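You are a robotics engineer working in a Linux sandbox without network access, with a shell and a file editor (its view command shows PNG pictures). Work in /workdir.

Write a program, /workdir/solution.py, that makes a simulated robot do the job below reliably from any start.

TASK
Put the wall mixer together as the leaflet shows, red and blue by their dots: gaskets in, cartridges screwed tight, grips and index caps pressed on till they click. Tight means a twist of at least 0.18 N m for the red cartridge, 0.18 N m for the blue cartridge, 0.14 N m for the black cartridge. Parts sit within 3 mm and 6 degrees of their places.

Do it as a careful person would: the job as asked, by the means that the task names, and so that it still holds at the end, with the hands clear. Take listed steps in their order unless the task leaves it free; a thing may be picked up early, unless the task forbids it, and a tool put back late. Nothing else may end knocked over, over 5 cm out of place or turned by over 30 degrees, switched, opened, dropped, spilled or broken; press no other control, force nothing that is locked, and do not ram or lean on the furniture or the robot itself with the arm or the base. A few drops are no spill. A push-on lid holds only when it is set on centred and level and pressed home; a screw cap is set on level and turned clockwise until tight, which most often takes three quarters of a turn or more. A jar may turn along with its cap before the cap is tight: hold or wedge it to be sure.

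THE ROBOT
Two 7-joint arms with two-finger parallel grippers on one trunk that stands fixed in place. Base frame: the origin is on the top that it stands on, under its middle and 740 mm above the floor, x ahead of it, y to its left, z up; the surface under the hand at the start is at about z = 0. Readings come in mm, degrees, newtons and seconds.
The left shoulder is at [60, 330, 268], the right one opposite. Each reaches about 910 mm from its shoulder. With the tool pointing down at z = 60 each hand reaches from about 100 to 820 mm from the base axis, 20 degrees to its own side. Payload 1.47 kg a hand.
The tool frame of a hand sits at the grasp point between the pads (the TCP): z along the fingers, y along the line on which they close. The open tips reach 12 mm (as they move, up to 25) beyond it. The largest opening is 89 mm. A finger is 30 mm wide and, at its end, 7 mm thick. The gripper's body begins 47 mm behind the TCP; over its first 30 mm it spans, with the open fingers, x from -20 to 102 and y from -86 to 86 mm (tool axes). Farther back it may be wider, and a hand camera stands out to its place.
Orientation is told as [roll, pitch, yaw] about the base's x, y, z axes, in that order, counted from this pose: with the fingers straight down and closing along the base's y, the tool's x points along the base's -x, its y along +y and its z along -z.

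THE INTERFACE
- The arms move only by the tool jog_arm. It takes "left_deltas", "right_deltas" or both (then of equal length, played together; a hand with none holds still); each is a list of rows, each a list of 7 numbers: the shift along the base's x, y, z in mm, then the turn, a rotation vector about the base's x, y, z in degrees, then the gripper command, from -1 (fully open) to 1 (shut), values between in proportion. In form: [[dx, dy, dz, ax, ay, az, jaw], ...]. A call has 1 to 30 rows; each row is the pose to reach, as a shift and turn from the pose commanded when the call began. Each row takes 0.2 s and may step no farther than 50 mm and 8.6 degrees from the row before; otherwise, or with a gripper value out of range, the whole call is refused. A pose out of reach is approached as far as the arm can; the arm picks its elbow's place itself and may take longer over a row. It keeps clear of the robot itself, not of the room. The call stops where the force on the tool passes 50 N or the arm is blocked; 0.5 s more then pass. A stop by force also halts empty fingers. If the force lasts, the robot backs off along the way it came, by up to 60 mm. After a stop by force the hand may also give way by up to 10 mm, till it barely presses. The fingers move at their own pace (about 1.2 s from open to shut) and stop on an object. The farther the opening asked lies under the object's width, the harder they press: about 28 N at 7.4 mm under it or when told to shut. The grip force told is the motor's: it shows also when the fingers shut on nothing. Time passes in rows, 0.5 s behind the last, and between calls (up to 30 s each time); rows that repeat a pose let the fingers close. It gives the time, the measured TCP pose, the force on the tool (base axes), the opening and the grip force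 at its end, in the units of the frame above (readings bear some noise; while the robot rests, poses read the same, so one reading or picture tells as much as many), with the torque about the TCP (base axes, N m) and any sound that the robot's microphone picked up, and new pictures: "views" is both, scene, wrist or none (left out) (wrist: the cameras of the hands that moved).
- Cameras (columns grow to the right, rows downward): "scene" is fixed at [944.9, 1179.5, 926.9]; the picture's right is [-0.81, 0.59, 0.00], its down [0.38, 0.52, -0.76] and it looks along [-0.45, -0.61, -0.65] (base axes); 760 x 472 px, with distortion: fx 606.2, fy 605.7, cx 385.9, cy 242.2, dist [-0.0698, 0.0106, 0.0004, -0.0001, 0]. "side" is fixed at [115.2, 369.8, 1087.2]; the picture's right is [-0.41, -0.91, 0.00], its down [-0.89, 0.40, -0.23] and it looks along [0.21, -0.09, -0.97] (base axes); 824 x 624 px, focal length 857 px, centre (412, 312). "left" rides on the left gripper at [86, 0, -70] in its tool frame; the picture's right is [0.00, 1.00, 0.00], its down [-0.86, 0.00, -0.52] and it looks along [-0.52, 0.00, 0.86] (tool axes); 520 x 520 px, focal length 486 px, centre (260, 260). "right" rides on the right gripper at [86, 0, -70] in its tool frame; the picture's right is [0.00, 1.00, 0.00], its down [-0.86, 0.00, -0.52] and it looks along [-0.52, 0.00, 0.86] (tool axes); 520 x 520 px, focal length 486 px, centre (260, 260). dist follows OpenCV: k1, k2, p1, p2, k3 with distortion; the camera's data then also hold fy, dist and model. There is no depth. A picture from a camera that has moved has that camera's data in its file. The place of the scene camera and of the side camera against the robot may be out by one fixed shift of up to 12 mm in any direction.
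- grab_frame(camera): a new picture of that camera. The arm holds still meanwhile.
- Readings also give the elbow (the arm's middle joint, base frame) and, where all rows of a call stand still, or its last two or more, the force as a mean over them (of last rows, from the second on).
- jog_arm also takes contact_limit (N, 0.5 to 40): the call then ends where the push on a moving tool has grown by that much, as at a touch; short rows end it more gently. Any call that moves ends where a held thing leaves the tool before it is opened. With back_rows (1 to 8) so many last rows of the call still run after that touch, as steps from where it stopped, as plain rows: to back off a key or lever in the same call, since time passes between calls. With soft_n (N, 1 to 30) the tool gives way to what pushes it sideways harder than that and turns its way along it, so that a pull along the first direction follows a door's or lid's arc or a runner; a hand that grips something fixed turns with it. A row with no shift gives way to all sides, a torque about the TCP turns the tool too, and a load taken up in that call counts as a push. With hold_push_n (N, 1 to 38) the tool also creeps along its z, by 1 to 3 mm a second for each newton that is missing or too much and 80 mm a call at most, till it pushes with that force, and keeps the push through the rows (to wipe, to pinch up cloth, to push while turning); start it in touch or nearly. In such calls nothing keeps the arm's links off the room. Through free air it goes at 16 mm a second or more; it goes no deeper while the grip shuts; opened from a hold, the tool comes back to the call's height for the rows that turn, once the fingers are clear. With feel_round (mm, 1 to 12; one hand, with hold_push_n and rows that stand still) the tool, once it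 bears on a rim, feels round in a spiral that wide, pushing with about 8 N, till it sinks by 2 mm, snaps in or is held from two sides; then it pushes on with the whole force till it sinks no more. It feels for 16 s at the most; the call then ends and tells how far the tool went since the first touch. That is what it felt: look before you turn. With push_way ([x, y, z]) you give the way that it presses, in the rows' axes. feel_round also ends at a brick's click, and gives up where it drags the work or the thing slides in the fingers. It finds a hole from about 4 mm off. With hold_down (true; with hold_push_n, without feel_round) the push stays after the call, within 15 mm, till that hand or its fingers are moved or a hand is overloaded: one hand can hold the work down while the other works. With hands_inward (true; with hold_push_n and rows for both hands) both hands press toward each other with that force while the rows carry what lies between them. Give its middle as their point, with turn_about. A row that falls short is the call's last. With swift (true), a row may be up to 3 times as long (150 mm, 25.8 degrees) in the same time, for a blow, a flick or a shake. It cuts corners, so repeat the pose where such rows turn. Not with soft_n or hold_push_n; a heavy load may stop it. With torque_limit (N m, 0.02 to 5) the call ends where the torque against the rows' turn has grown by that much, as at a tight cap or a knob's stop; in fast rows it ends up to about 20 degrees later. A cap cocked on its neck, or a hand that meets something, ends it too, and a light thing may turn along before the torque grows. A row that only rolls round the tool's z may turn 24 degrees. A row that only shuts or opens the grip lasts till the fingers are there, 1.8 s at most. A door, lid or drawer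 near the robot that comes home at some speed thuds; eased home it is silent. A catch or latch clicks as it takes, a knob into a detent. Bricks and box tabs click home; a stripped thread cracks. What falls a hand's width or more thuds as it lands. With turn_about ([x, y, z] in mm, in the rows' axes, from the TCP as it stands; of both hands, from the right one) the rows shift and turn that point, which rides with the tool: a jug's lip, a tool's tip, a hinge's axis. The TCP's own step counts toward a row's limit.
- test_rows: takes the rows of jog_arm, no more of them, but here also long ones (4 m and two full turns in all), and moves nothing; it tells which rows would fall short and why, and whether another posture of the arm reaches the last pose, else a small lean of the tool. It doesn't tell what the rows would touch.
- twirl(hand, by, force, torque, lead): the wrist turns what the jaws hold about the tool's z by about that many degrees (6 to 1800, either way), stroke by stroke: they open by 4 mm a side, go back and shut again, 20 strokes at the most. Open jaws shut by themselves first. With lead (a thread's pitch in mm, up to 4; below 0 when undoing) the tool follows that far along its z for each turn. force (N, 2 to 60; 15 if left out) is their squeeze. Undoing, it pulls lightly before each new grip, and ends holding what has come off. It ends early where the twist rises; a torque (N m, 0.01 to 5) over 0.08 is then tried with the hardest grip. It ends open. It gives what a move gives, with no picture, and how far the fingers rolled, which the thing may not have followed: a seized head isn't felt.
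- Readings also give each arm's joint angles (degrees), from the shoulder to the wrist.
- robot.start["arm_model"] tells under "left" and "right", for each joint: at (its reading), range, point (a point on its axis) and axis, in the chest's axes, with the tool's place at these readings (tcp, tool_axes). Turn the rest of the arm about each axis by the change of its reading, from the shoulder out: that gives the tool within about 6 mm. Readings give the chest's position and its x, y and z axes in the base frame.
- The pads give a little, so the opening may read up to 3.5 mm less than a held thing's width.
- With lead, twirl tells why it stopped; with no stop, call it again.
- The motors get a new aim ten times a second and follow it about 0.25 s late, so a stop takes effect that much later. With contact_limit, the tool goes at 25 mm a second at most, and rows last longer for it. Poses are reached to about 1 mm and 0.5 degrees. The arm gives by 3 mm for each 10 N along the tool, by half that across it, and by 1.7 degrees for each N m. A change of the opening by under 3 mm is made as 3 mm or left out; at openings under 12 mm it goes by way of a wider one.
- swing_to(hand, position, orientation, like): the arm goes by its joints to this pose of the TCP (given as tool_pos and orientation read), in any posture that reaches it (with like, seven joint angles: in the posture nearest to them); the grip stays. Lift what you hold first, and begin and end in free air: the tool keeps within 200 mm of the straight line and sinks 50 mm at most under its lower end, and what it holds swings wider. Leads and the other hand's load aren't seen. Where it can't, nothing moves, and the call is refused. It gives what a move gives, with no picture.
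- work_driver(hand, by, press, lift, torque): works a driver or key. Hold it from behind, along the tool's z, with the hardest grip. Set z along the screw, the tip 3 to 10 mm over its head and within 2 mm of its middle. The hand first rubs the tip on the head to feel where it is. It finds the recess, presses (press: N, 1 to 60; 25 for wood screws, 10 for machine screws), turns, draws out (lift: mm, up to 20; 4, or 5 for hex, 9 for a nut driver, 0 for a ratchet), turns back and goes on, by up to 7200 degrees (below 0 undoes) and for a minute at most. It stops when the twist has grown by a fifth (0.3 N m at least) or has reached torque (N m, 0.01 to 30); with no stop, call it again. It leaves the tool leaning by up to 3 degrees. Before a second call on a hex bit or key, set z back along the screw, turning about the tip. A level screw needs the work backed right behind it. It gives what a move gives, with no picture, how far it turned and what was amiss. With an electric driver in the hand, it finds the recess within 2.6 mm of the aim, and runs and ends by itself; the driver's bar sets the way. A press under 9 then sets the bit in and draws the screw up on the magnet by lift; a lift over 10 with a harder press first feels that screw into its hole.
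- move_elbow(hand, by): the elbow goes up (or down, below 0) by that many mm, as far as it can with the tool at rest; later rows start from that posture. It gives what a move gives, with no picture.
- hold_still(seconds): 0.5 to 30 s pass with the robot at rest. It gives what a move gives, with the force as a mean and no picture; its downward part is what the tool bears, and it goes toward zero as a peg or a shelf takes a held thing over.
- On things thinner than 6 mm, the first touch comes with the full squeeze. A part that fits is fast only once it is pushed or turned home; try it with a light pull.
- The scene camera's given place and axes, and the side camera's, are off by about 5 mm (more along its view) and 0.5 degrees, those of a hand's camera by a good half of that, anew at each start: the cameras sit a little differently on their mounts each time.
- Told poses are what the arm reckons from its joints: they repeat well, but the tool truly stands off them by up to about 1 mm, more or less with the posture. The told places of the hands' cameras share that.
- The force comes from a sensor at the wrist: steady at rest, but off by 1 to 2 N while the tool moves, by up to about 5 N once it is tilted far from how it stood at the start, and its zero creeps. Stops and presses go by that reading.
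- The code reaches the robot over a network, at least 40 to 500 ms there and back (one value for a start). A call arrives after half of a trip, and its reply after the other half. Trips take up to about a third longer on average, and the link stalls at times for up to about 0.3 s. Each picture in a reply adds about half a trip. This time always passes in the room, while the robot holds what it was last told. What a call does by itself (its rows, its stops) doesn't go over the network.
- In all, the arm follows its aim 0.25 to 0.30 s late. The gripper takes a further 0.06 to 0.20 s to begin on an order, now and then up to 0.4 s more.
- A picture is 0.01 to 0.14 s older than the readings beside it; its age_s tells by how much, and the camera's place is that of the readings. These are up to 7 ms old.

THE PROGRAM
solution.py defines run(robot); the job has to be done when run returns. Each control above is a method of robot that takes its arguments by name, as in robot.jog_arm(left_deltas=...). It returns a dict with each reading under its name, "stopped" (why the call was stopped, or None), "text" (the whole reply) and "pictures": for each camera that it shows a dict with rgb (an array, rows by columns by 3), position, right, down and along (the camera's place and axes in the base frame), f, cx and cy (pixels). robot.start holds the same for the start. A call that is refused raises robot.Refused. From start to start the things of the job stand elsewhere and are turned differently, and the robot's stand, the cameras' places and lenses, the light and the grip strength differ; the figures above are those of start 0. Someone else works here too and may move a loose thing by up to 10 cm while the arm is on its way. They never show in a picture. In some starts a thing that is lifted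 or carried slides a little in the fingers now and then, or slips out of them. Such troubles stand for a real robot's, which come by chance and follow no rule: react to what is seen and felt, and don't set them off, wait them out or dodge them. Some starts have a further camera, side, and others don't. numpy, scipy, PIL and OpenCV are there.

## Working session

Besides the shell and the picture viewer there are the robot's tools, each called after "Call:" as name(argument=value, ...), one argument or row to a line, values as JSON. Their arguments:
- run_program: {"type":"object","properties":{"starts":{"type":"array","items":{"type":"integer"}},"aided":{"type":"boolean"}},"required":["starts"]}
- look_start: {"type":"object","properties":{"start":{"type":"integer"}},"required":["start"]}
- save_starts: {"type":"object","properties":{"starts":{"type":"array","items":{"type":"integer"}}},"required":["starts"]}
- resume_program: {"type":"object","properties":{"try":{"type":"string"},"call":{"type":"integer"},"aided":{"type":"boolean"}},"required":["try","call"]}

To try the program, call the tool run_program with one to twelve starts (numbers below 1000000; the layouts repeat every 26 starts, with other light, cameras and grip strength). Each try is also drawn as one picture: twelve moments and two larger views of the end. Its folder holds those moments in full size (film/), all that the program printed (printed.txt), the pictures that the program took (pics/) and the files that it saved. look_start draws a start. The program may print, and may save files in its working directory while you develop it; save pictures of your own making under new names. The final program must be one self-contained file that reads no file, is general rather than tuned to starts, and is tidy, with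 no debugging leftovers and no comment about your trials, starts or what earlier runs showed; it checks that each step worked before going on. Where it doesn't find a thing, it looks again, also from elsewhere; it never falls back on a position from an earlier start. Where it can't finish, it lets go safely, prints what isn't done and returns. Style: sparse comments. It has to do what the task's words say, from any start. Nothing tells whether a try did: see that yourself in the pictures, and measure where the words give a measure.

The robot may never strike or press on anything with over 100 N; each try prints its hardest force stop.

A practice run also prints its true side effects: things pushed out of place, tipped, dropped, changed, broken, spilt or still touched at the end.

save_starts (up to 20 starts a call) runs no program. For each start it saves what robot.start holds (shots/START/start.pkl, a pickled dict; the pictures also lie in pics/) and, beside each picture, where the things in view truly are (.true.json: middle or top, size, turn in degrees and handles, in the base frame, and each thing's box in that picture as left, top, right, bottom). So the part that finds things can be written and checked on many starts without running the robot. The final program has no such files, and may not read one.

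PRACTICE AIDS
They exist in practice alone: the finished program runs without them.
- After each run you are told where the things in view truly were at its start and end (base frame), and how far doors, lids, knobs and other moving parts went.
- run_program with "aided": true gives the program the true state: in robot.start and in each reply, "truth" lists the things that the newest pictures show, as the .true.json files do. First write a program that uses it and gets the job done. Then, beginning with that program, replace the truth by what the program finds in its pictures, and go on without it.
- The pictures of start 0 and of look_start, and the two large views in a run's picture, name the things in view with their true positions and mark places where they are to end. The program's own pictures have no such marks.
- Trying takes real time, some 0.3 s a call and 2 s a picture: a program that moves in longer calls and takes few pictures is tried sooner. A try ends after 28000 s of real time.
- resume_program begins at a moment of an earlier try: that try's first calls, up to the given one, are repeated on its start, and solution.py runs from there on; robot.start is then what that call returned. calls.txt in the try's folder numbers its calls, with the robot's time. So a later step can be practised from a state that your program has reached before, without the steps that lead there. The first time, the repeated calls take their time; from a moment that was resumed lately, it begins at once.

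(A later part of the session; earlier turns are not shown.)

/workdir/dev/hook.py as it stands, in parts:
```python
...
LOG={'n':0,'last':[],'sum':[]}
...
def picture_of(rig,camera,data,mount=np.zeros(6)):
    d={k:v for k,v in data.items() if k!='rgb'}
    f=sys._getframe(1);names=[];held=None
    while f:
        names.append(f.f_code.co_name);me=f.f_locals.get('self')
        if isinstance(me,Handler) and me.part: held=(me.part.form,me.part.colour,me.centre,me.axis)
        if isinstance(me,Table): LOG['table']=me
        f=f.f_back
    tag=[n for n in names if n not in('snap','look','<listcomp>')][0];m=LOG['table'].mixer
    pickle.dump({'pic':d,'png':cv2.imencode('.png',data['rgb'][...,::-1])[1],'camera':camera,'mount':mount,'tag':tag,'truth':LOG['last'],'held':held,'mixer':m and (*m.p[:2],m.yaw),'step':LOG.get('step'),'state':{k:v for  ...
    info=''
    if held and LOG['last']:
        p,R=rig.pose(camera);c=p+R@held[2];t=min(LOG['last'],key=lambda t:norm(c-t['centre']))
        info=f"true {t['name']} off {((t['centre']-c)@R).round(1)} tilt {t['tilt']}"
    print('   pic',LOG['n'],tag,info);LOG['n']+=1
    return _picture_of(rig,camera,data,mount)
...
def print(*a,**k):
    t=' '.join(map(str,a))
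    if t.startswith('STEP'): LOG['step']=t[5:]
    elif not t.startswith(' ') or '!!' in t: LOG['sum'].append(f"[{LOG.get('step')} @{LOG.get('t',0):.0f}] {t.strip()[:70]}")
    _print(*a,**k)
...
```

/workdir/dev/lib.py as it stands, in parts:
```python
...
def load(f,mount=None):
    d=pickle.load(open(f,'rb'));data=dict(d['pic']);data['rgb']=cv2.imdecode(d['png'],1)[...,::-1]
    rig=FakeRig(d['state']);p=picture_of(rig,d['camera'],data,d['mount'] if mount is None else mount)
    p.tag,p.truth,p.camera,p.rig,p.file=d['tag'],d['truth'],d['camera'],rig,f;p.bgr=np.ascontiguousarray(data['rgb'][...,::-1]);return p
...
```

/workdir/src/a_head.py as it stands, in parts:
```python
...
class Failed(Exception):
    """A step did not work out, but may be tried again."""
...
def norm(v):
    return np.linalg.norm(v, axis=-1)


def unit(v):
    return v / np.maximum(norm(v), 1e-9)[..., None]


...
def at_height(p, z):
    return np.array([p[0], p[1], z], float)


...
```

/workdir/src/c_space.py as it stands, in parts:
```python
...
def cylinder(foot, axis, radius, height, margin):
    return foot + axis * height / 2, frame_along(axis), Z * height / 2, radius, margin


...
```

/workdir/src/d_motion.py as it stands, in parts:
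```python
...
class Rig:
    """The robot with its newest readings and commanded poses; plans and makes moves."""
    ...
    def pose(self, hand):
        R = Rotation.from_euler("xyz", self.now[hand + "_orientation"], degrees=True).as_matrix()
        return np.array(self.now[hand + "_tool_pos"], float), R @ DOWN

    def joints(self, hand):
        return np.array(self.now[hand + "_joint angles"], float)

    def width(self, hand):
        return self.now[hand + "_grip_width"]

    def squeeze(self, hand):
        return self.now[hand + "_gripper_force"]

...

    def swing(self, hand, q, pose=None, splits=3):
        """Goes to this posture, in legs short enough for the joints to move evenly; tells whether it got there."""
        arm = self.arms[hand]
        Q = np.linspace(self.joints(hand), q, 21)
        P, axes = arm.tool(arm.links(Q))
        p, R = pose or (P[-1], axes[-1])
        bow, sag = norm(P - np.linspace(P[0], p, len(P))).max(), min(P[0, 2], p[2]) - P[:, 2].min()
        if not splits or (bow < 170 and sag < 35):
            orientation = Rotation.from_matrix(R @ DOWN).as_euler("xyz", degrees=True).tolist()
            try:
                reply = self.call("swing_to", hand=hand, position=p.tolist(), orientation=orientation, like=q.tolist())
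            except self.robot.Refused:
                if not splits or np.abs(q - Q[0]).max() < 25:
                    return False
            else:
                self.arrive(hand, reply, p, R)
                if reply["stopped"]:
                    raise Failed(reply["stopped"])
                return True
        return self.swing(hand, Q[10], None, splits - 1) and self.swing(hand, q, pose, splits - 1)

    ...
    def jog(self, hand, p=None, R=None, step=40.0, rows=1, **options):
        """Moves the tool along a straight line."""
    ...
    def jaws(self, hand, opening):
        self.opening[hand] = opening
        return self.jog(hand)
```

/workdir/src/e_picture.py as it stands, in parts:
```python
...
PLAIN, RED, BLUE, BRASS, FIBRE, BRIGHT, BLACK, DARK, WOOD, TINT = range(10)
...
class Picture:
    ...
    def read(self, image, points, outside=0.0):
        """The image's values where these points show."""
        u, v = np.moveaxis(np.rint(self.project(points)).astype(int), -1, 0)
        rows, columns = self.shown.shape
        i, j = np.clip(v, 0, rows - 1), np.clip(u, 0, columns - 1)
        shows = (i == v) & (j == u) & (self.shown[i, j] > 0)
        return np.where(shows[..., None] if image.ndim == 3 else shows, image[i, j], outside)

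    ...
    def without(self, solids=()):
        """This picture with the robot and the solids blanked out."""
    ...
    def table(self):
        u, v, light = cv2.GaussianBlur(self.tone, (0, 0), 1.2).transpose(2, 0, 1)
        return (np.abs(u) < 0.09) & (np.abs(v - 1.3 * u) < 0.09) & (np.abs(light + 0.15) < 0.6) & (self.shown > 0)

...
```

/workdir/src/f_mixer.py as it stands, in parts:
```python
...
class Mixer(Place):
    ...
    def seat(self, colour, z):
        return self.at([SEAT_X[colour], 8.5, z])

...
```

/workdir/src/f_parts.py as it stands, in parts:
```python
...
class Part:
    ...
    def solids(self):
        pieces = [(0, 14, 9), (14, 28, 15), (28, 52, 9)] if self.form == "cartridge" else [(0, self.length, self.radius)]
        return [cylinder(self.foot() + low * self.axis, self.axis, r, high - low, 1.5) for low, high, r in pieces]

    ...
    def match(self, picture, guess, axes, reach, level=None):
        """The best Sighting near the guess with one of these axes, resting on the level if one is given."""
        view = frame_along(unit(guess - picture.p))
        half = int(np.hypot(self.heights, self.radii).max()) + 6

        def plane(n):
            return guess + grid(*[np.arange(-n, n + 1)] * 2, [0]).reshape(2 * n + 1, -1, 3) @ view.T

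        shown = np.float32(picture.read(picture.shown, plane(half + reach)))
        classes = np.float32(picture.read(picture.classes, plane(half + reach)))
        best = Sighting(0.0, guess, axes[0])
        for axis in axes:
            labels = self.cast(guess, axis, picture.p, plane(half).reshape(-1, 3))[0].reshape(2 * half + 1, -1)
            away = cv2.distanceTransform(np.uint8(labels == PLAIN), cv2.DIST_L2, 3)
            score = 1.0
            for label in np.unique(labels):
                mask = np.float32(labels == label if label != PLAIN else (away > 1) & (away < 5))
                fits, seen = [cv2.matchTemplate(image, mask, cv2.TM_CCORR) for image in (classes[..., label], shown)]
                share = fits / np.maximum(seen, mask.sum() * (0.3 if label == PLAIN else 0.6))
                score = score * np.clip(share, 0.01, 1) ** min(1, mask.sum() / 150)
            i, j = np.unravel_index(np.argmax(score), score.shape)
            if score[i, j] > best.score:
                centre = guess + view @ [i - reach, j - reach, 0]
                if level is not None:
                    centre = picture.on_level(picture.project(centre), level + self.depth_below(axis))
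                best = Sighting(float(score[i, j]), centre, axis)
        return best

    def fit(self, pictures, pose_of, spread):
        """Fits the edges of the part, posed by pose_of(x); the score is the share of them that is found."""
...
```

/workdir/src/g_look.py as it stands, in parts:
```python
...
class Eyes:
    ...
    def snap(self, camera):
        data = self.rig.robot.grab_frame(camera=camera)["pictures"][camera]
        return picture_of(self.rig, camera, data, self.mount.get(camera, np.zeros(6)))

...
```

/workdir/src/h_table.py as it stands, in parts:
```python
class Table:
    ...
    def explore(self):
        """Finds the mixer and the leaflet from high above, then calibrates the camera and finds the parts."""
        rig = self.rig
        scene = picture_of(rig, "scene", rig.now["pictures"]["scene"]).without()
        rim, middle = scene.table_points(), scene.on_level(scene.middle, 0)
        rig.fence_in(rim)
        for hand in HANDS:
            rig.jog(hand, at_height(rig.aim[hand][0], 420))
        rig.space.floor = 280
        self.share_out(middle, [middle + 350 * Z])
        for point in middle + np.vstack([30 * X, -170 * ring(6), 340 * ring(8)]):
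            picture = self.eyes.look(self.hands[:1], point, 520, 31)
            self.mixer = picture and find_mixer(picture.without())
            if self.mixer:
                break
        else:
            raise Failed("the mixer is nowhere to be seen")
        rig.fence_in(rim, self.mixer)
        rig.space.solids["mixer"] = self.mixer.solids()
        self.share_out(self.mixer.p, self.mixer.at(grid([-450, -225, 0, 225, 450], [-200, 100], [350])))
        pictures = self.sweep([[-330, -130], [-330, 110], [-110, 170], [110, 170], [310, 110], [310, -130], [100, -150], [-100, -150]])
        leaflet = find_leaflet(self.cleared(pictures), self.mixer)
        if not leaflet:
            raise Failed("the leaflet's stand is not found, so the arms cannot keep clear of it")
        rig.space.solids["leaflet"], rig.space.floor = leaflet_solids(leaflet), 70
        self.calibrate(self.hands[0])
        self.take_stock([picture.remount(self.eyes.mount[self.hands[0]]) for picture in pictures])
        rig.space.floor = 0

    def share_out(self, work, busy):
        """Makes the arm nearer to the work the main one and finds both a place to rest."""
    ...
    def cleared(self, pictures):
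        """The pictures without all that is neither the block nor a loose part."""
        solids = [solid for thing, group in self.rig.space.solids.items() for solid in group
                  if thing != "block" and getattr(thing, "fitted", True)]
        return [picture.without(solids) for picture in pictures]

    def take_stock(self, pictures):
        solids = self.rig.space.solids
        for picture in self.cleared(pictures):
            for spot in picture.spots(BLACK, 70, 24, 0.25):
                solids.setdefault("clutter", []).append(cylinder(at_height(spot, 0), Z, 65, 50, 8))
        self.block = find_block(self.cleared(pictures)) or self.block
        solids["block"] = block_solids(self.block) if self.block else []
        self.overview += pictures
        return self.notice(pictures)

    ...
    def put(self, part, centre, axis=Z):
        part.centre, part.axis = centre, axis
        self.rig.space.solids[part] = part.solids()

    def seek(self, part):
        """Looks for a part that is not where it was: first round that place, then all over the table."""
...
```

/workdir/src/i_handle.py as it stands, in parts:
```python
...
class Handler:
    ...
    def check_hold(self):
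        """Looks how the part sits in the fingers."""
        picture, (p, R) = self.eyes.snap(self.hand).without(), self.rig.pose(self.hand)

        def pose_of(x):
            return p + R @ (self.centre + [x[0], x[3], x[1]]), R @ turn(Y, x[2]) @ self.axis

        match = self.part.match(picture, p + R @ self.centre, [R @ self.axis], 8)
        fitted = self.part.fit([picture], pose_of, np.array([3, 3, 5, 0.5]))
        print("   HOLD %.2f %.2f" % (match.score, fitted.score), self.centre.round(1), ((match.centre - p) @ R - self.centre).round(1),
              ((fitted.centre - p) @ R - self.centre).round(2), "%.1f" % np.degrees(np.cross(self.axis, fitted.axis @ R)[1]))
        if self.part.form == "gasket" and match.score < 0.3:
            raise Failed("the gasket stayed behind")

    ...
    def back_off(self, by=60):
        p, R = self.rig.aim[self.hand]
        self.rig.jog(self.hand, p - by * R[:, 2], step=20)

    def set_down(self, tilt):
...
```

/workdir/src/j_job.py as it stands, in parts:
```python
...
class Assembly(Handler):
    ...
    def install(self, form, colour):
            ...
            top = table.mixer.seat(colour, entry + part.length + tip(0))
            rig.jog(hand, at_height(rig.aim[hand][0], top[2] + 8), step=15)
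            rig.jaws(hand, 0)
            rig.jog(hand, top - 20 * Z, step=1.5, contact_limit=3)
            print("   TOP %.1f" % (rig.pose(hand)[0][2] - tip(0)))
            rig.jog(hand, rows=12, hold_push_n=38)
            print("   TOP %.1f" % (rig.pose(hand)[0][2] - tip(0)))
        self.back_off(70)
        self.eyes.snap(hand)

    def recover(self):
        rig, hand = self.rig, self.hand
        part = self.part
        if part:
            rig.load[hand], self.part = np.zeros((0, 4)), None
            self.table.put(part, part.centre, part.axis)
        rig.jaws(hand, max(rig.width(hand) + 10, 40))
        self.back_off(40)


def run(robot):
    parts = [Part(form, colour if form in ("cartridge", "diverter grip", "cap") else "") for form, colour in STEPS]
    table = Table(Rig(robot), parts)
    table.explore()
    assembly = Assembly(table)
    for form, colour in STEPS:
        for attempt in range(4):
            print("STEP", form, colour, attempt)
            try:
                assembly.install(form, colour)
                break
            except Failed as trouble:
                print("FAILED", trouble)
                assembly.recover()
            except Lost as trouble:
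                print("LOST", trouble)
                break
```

View /workdir/start0/pics/000_scene.png

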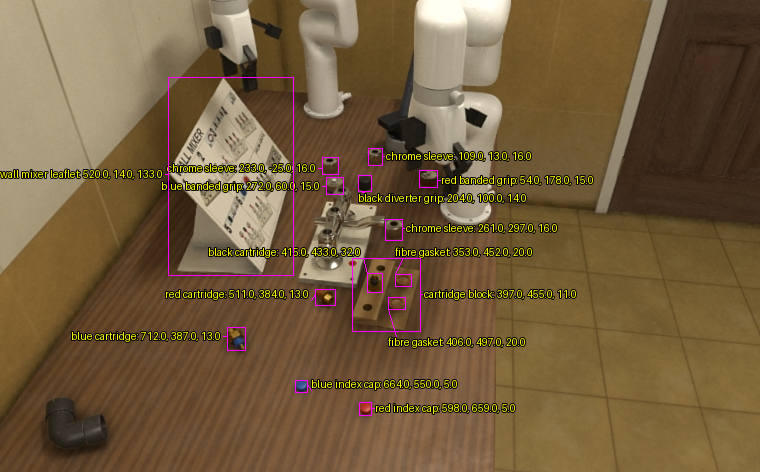

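```bash
cd /workdir && sed -n 215,230p runs/022_start0/printed.txt | cut -c1-240; sed -n 366,376p runs/022_start0/printed.txt | cut -c1-240; cat dev/e14.py; cat dev/swings.py
```

```text
   #185 386 jog_a l [320.4, 582.7, 53.2] [0, 50, -90] F [-0.7, -0.9, -1.2] w 41.0 0.0  
   #186 389 jog_a l [320.5, 611.4, 29.4] [0, 50, -90] F [-1.0, -0.6, -1.6] w 41.0 0.0 {'contact_limit': 5} 
   #187 391 jog_a l [320.4, 611.3, 29.5] [0, 50, -90] F [-1.0, -1.0, -1.4] w 30.0 28.0  
   #188 393 jog_a l [320.5, 611.0, 45.4] [0, 50, -90] F [-0.9, -0.8, -2.3] w 30.0 27.5  
   #189 395 jog_a l [320.4, 611.6, 89.9] [0, 50, -90] F [-0.8, -0.7, -2.0] w 30.0 27.8  
   pic 52 check_hold true red cartridge off [-1.5  0.6 -0.2] tilt 100
   HOLD 0.45 0.78 [-10.   -0.   12.9] [-0.  1. -0.] [-1.59  0.52  0.83] -1.8
   #191 399 swing l [320.2, 611.3, 370.5] [0, 50, -90] q [83, 70, -131, 146, 26, 47, 26]  dq 7 F [-1.1, -0.8, -2.7] w 30.0 28.0  
   !! REFUSED swing_to it found no way there; nothing moved {'position': [334.0, 622.0, 168.0], 'like': [-39.0, 28.0, -2.0, 92.0, -8.0, 105.0, -11.0]}
   #193 402 swing l [264.9, 631.3, 83.8] [-46, -20, -108] q [21, 48, -66, 119, 8, 75, 9]  dq 2 F [0.5, 0.7, 0.1] w 30.0 28.0  
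   #194 405 swing l [334.6, 622.9, 168.4] [0, -46, -150] q [-39, 29, -3, 92, -7, 105, -11]  dq 1 F [0.6, 0.4, 0.1] w 30.0 27.7  
   #195 406 swing l [334.3, 622.5, 78.0] [0, -46, -150] q [-39, 36, -4, 96, -7, 93, -10]  dq 1 F [0.1, 0.5, 0.0] w 30.0 27.9  
   #196 408 jog_a l [334.5, 622.7, 38.5] [0, -46, -150] F [0.9, 0.0, 0.2] w 30.0 27.6  
   #197 411 jog_a l [334.4, 622.1, 27.9] [0, -46, -150] F [0.6, 0.8, 1.2] w 30.0 28.1 {'contact_limit': 3} ['stopped in row 13 (left hand): the force on the tool changed by as much as was asked']
   #198 413 jog_a l [334.4, 622.1, 27.8] [0, -46, -150] F [0.6, 0.8, 0.8] w 44.1 0.1  
   #199 415 jog_a l [371.3, 643.9, 69.4] [0, -46, -150] F [0.1, 0.7, 0.5] w 44.1 0.1  
STEP sleeve black 1
   #310 835 swing l [250.6, 300.1, 103.2] [0, 0, -15] q [53, -15, -37, 153, 166, -41, 13]  dq 0 F [-0.1, -1.2, -0.9] w 50.7 0.1  
   #311 837 jog_a l [250.6, 300.2, 102.9] [0, 0, -15] F [-0.4, -1.5, -1.0] w 53.4 0.1  
   pic 73 fetch 
   seen []
   #313 839 swing l [286.2, 294.2, 193.2] [0, 0, -15] q [53, -19, -35, 139, 167, -58, 11]  dq 2 F [-0.6, -1.2, -1.0] w 53.4 0.1  
   !! REFUSED swing_to it found no way there; nothing moved {'position': [230.0, 272.0, 284.0], 'like': [4.0, -53.0, -0.0, 148.0, 10.0, 96.0, -136.0]}
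   #315 842 swing l [520.8, 231.0, 421.5] [69, 45, -142] q [28, -36, -17, 143, 88, 20, -62]  dq 1 F [0.0, -2.5, -1.8] w 53.4 0.1  
   #316 845 swing l [230.0, 272.2, 284.4] [0, 15, 40] q [4, -53, 0, 148, 10, 96, -136]  dq 0 F [-0.1, -0.9, -0.3] w 53.4 0.0  
   pic 74 seek 
   seen []
def run(robot):
    rig=Rig(robot);h='left';rig.opening[h]=30;arm=rig.arms[h]
    rig.jog(h,rig.aim[h][0]+[0,0,130]);q0=rig.joints(h);print(q0)
    def sw(q):
        a=rig.joints(h);Q=np.linspace(a,q,21);P,R=arm.tool(arm.links(Q));up=R[:,2,:]
        ang=lambda u,v:np.degrees(np.arccos(np.clip(u@v,-1,1)))
        ok=rig.swing(h,np.array(q,float),None,0)
        print(ok,np.round(q).astype(int).tolist(),'dq %.0f'%np.abs(rig.joints(h)-q).max(),'bow %.0f'%norm(P-np.linspace(P[0],P[-1],21)).max(),'ends %.0f fromstart %.0f offboth %.0f'%(ang(up[0],up[-1]),ang(up,up[0]).max(),np.minimum(ang(up,up[0]),ang(up,up[-1])).max()),'t',rig.now['time_s']);return ok
    g=np.array([13.0,-22,0,123,0,80,28])
    for n in(1,2,3,4,6,8):
        a=rig.joints(h)
        if all(sw(q) for q in np.linspace(a,g,n+1)[1:]): break
    for d in([0,0,0,0,0,30,0],[0,0,0,0,0,60,0],[0,0,0,0,0,85,0],[0,0,0,0,40,0,0],[0,0,0,0,70,0,0]):
        if sw(g+d): sw(g)
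    for t in(15,25,45):
        b=g+[0,0,0,0,0,t,0];sw(b)
        for d in(40,90,140):
            if sw(b-[0,0,0,0,0,0,d]): sw(b)
from lib import *
import re,ast
rig=Rig(Fake(0));rows=[]
for d in sys.argv[1:]:
  last={};pose={}
  for l in open(d+'/printed.txt'):
    m=re.match(r'\s+#?\d* ?\d+ (swing|jog_a|twirl) ([lr]) (\[.*?\]) (\[.*?\])(?: q (\[.*?\]))?.* w ([\d.]+) ([\d.]+)',l)
    r=re.search(r"REFUSED swing_to (.*)\{'position': (\[.*?\]), 'like': (\[.*?\])",l)
    if m:
        h='left' if m[2]=='l' else 'right';arm=rig.arms[h];force=float(m[7])
        if m[5]: q=np.array(eval(m[5]),float)
        elif h in last: q=arm.solve(np.array([eval(m[3])]),(Rotation.from_euler('xyz',eval(m[4]),degrees=True).as_matrix()@DOWN)[None],last[h][None])[0][0]
        else: continue
        ok=True
    elif r: q=np.array(eval(r[3]));ok=False;h=min(HANDS,key=lambda h:norm(rig.arms[h].tool(rig.arms[h].links(q[None]))[0][0]-eval(r[2])));arm=rig.arms[h]
    else: continue
    if h in last and (r or m[1]=='swing'):
        Q=np.linspace(last[h],q,40);p,R=arm.tool(arm.links(Q));w=p[-1]-p[0];t=np.clip((p-p[0])@w/max(w@w,1),0,1)
        dev=norm(p-p[0]-t[:,None]*w).max();dev2=norm(p-np.linspace(p[0],p[-1],40)).max();sink=min(p[0,2],p[-1,2])-p[:,2].min()
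        c,rad,link=arm.balls(Q,hand_balls(60));g=ball_gap(c[:,link>=6],rad[link>=6],c[:,link<=3],rad[link<=3])
        tilt=np.degrees(np.arccos(-R[:,2,2]))
        rows.append((ok,dev,dev2,sink,g.min(),g[0],g[-1],tilt[0],tilt.max(),tilt[-1],force,np.abs(q-last[h]).max()))
    if ok: last[h]=q
A=np.array(rows);np.set_printoptions(precision=0)
print('ok dev dev2 sink gap g0 g1 t0 tmax t1 grip dq',len(A))
print('refused');print(np.unique((A[A[:,0]==0]/2).round()*2,axis=0)[:40])
K=A[A[:,0]==1]
for name,key in(('dev',-K[:,1]),('sink',-K[:,3]),('gap',K[:,4]),('tilt held',-(K[:,8]-np.maximum(K[:,7],K[:,9]))*(K[:,10]>3)),('tilt change held',-abs(K[:,7]-K[:,9])*(K[:,10]>3))): print(name);print(K[np.argsort(key)[:3]])
```

```bash
cd /workdir && cat > dev/e15.py <<'E'


def run(robot):
    rig=Rig(robot);h='left';rig.opening[h]=30;arm=rig.arms[h]
    rig.jog(h,rig.aim[h][0]+[0,0,130]);q0=rig.joints(h);g=np.array([13.0,-22,0,123,0,80,28])
    at=lambda j6:q0+(g-q0)*(j6-q0[5])/(g[5]-q0[5])
    out=[]
    def sw(j6):
        a=rig.joints(h)[5];ok=rig.swing(h,at(j6),None,0)
        out.append('%.0f>%d:%s'%(a,j6,'ok' if ok else 'NO'));return ok
    def walk(j6):
        for _ in range(40):
            a=rig.joints(h)[5]
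            if abs(a-j6)<3.5: return
            for s in (60,20,10,5):
                if rig.swing(h,at(a+np.clip(j6-a,-s,s)),None,0): break
            else: out.append('stuck %.0f'%a);return
    for a,b in((-40,-8),(-40,-3),(-40,0),(-18,2),(-12,6),(-8,6),(-8,30),(-4,50),(-12,50),(30,-30),(18,-6),(40,2),(10,-30),(5,-40)):
        walk(a);sw(b)
    print(' '.join(out))
E
./build dev/e15.py
```

```text
1412 solution.py
```

Call:
resume_program(
  try="022_start0",
  call=292,
  aided=true,
)

```text
start 0: the program ran to its end; ended at 854 s after 28 calls; force stops 0; side effects: mixer hot sleeve is still touched; picture: runs/025_start0/film.png
truly, at the start (base frame, mm): fibre gasket middle [406.0, 497.0, 20.0], turned -139.0 degrees; chrome sleeve middle [261.0, 297.0, 16.0], turned -178.0 degrees; fibre gasket middle [353.0, 452.0, 20.0], turned -139.0 degrees; chrome sleeve middle [233.0, -25.0, 16.0], turned -16.0 degrees; chrome sleeve middle [109.0, 13.0, 16.0], turned 147.0 degrees; red cartridge middle [511.0, 384.0, 13.0], turned -83.0 degrees; red banded grip middle [54.0, 178.0, 15.0], turned -73.0 degrees; red index cap middle [598.0, 659.0, 5.0], turned -50.0 degrees; blue cartridge middle [712.0, 387.0, 13.0], turned 91.0 degrees; blue banded grip middle [272.0, 60.0, 15.0], turned -170.0 degrees; blue index cap middle [664.0, 550.0, 5.0], turned -54.0 degrees; black cartridge middle [415.0, 433.0, 32.0], turned -105.0 degrees; black diverter grip middle [204.0, 100.0, 14.0], turned 55.0 degrees; wall mixer leaflet middle [520.0, 14.0, 133.0], turned -129.0 degrees; cartridge block middle [397.0, 455.0, 11.0], turned -139.0 degrees
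truly, at the end (base frame, mm): chrome sleeve middle [571.0, 188.0, 462.0], turned 74.0 degrees; fibre gasket middle [334.0, 192.0, 98.0], turned 134.0 degrees; chrome sleeve middle [445.0, 303.0, 104.0], turned -1.0 degrees; chrome sleeve middle [109.0, 13.0, 16.0], turned 147.0 degrees; red cartridge middle [444.0, 303.0, 112.0], turned 1.0 degrees; red banded grip middle [54.0, 178.0, 15.0], turned -73.0 degrees; red index cap middle [598.0, 659.0, 5.0], turned -50.0 degrees; blue cartridge middle [334.0, 192.0, 112.0], turned -139.0 degrees; blue banded grip middle [272.0, 60.0, 15.0], turned -170.0 degrees; blue index cap middle [664.0, 550.0, 5.0], turned -54.0 degrees; black cartridge middle [389.0, 247.0, 111.0], turned -120.0 degrees; black diverter grip middle [204.0, 100.0, 14.0], turned 55.0 degrees; wall mixer leaflet middle [520.0, 14.0, 133.0], turned -129.0 degrees
-40>-8:NO -40>-3:NO -40>0:NO -18>2:ok -12>6:ok -7>6:ok -6>30:NO -6>50:NO -12>50:NO 30>-30:NO 19>-6:NO 40>2:ok 10>-30:NO 6>-40:NO
```

```bash
cd /workdir && python3 - <<'E'
import re
def sub(f,a,b):
    s=open(f).read(); assert s.count(a)==1,(f,a,s.count(a)); open(f,'w').write(s.replace(a,b))
sub('src/d_motion.py','pose=None, splits=3)','pose=None, splits=5)')
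sub('src/d_motion.py','np.abs(q - Q[0]).max() < 25','np.abs(q - Q[0]).max() < 12')
sub('src/h_table.py','''        for picture in self.cleared(pictures):
            for spot in picture.spots(BLACK, 70, 24, 0.25):
                solids.setdefault("clutter", []).append(cylinder(at_height(spot, 0), Z, 65, 50, 8))
''','')
sub('src/h_table.py','''        rig.space.floor = 0

''','''        known = np.array([self.mixer.p] + [part.centre for part in self.parts if part.centre is not None])
        spots = np.vstack([picture.spots(BLACK, 70, 24, 0.25) for picture in self.cleared(pictures)])
        rig.space.solids["clutter"] = [cylinder(at_height(p, 0), Z, 65, 50, 8) for p in spots if norm(known - p).min() > 130]
        rig.space.floor = 0

''')
sub('src/h_table.py','''if thing != "block" and getattr''','''if thing not in ("block", "clutter") and getattr''')
sub('src/f_parts.py','(0.3 if label == PLAIN else 0.6)','(0.5 if label == PLAIN else 0.6)')
sub('src/i_handle.py','''        if self.part.form == "gasket" and match.score < 0.3:
            raise Failed("the gasket stayed behind")''','''        if not self.gripping() or (self.part.form == "gasket" and fitted.score < 0.4):
            raise Failed(f"the {self.part.name} is not in the fingers")

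    def gripping(self):
        return self.rig.squeeze(self.hand) > (0.2 if self.part.form == "gasket" else 5)''')
sub('src/j_job.py','''        part = self.part
        if part:
            rig.load[hand], self.part = np.zeros((0, 4)), None
            self.table.put(part, part.centre, part.axis)
        rig.jaws(hand, max(rig.width(hand) + 10, 40))
        self.back_off(40)
''','''        part = self.part
        if part and self.gripping():
            rig.jog(hand, rig.aim[hand][0] + 40 * Z, step=10)
            self.set_down(np.degrees(np.arctan2(self.axis[0], -self.axis[2])))
            return
        rig.load[hand], self.part = np.zeros((0, 4)), None
        rig.jaws(hand, max(rig.width(hand) + 10, 40))
        self.back_off(40)
        if part:
            part.centre = rig.pose(hand)[0]
            self.table.seek(part)
''')
sub('src/j_job.py','''        self.eyes.snap(hand)
''','''        self.inspect(part)

    def inspect(self, part):
        picture = self.eyes.snap(self.hand).without()
        match = part.match(picture, part.centre, [Z], 8)
        fitted = part.fit([picture], lambda x: (part.centre + x[:3], unit(Z + at_height(x[3:], 0) / 57)), np.array([2, 2, 2, 8, 8]))
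        print("   SEATED %.2f %.2f" % (match.score, fitted.score), (match.centre - part.centre).round(1), (fitted.centre - part.centre).round(2), (fitted.axis[:2] * 57).round(1))
''')
sub('src/j_job.py','''                print("FAILED", trouble)
                assembly.recover()
''','''                print("FAILED", trouble)
                try:
                    assembly.recover()
                except (Failed, Lost) as trouble:
                    print("RECOVER", trouble)
                    break
''')
s=open('dev/hook.py').read()
s=s.replace("elif not t.startswith(' ') or '!!' in t:","elif not t.startswith(' '):")
s=s.replace("""    print('   pic',LOG['n']""","""    if tag=='inspect' and LOG['last']:
        col=LOG['step'].split()[-2];c=m.seat(col,0)
        info=' '.join(f"{t['name']} {(t['centre']-c).round(1)} t{t['tilt']};" for t in LOG['last'] if norm((t['centre']-c)[:2])<30)
    print('   pic',LOG['n']""")
open('dev/hook.py','w').write(s)
E
./build dev/hook.py
```

```text
1467 solution.py
```

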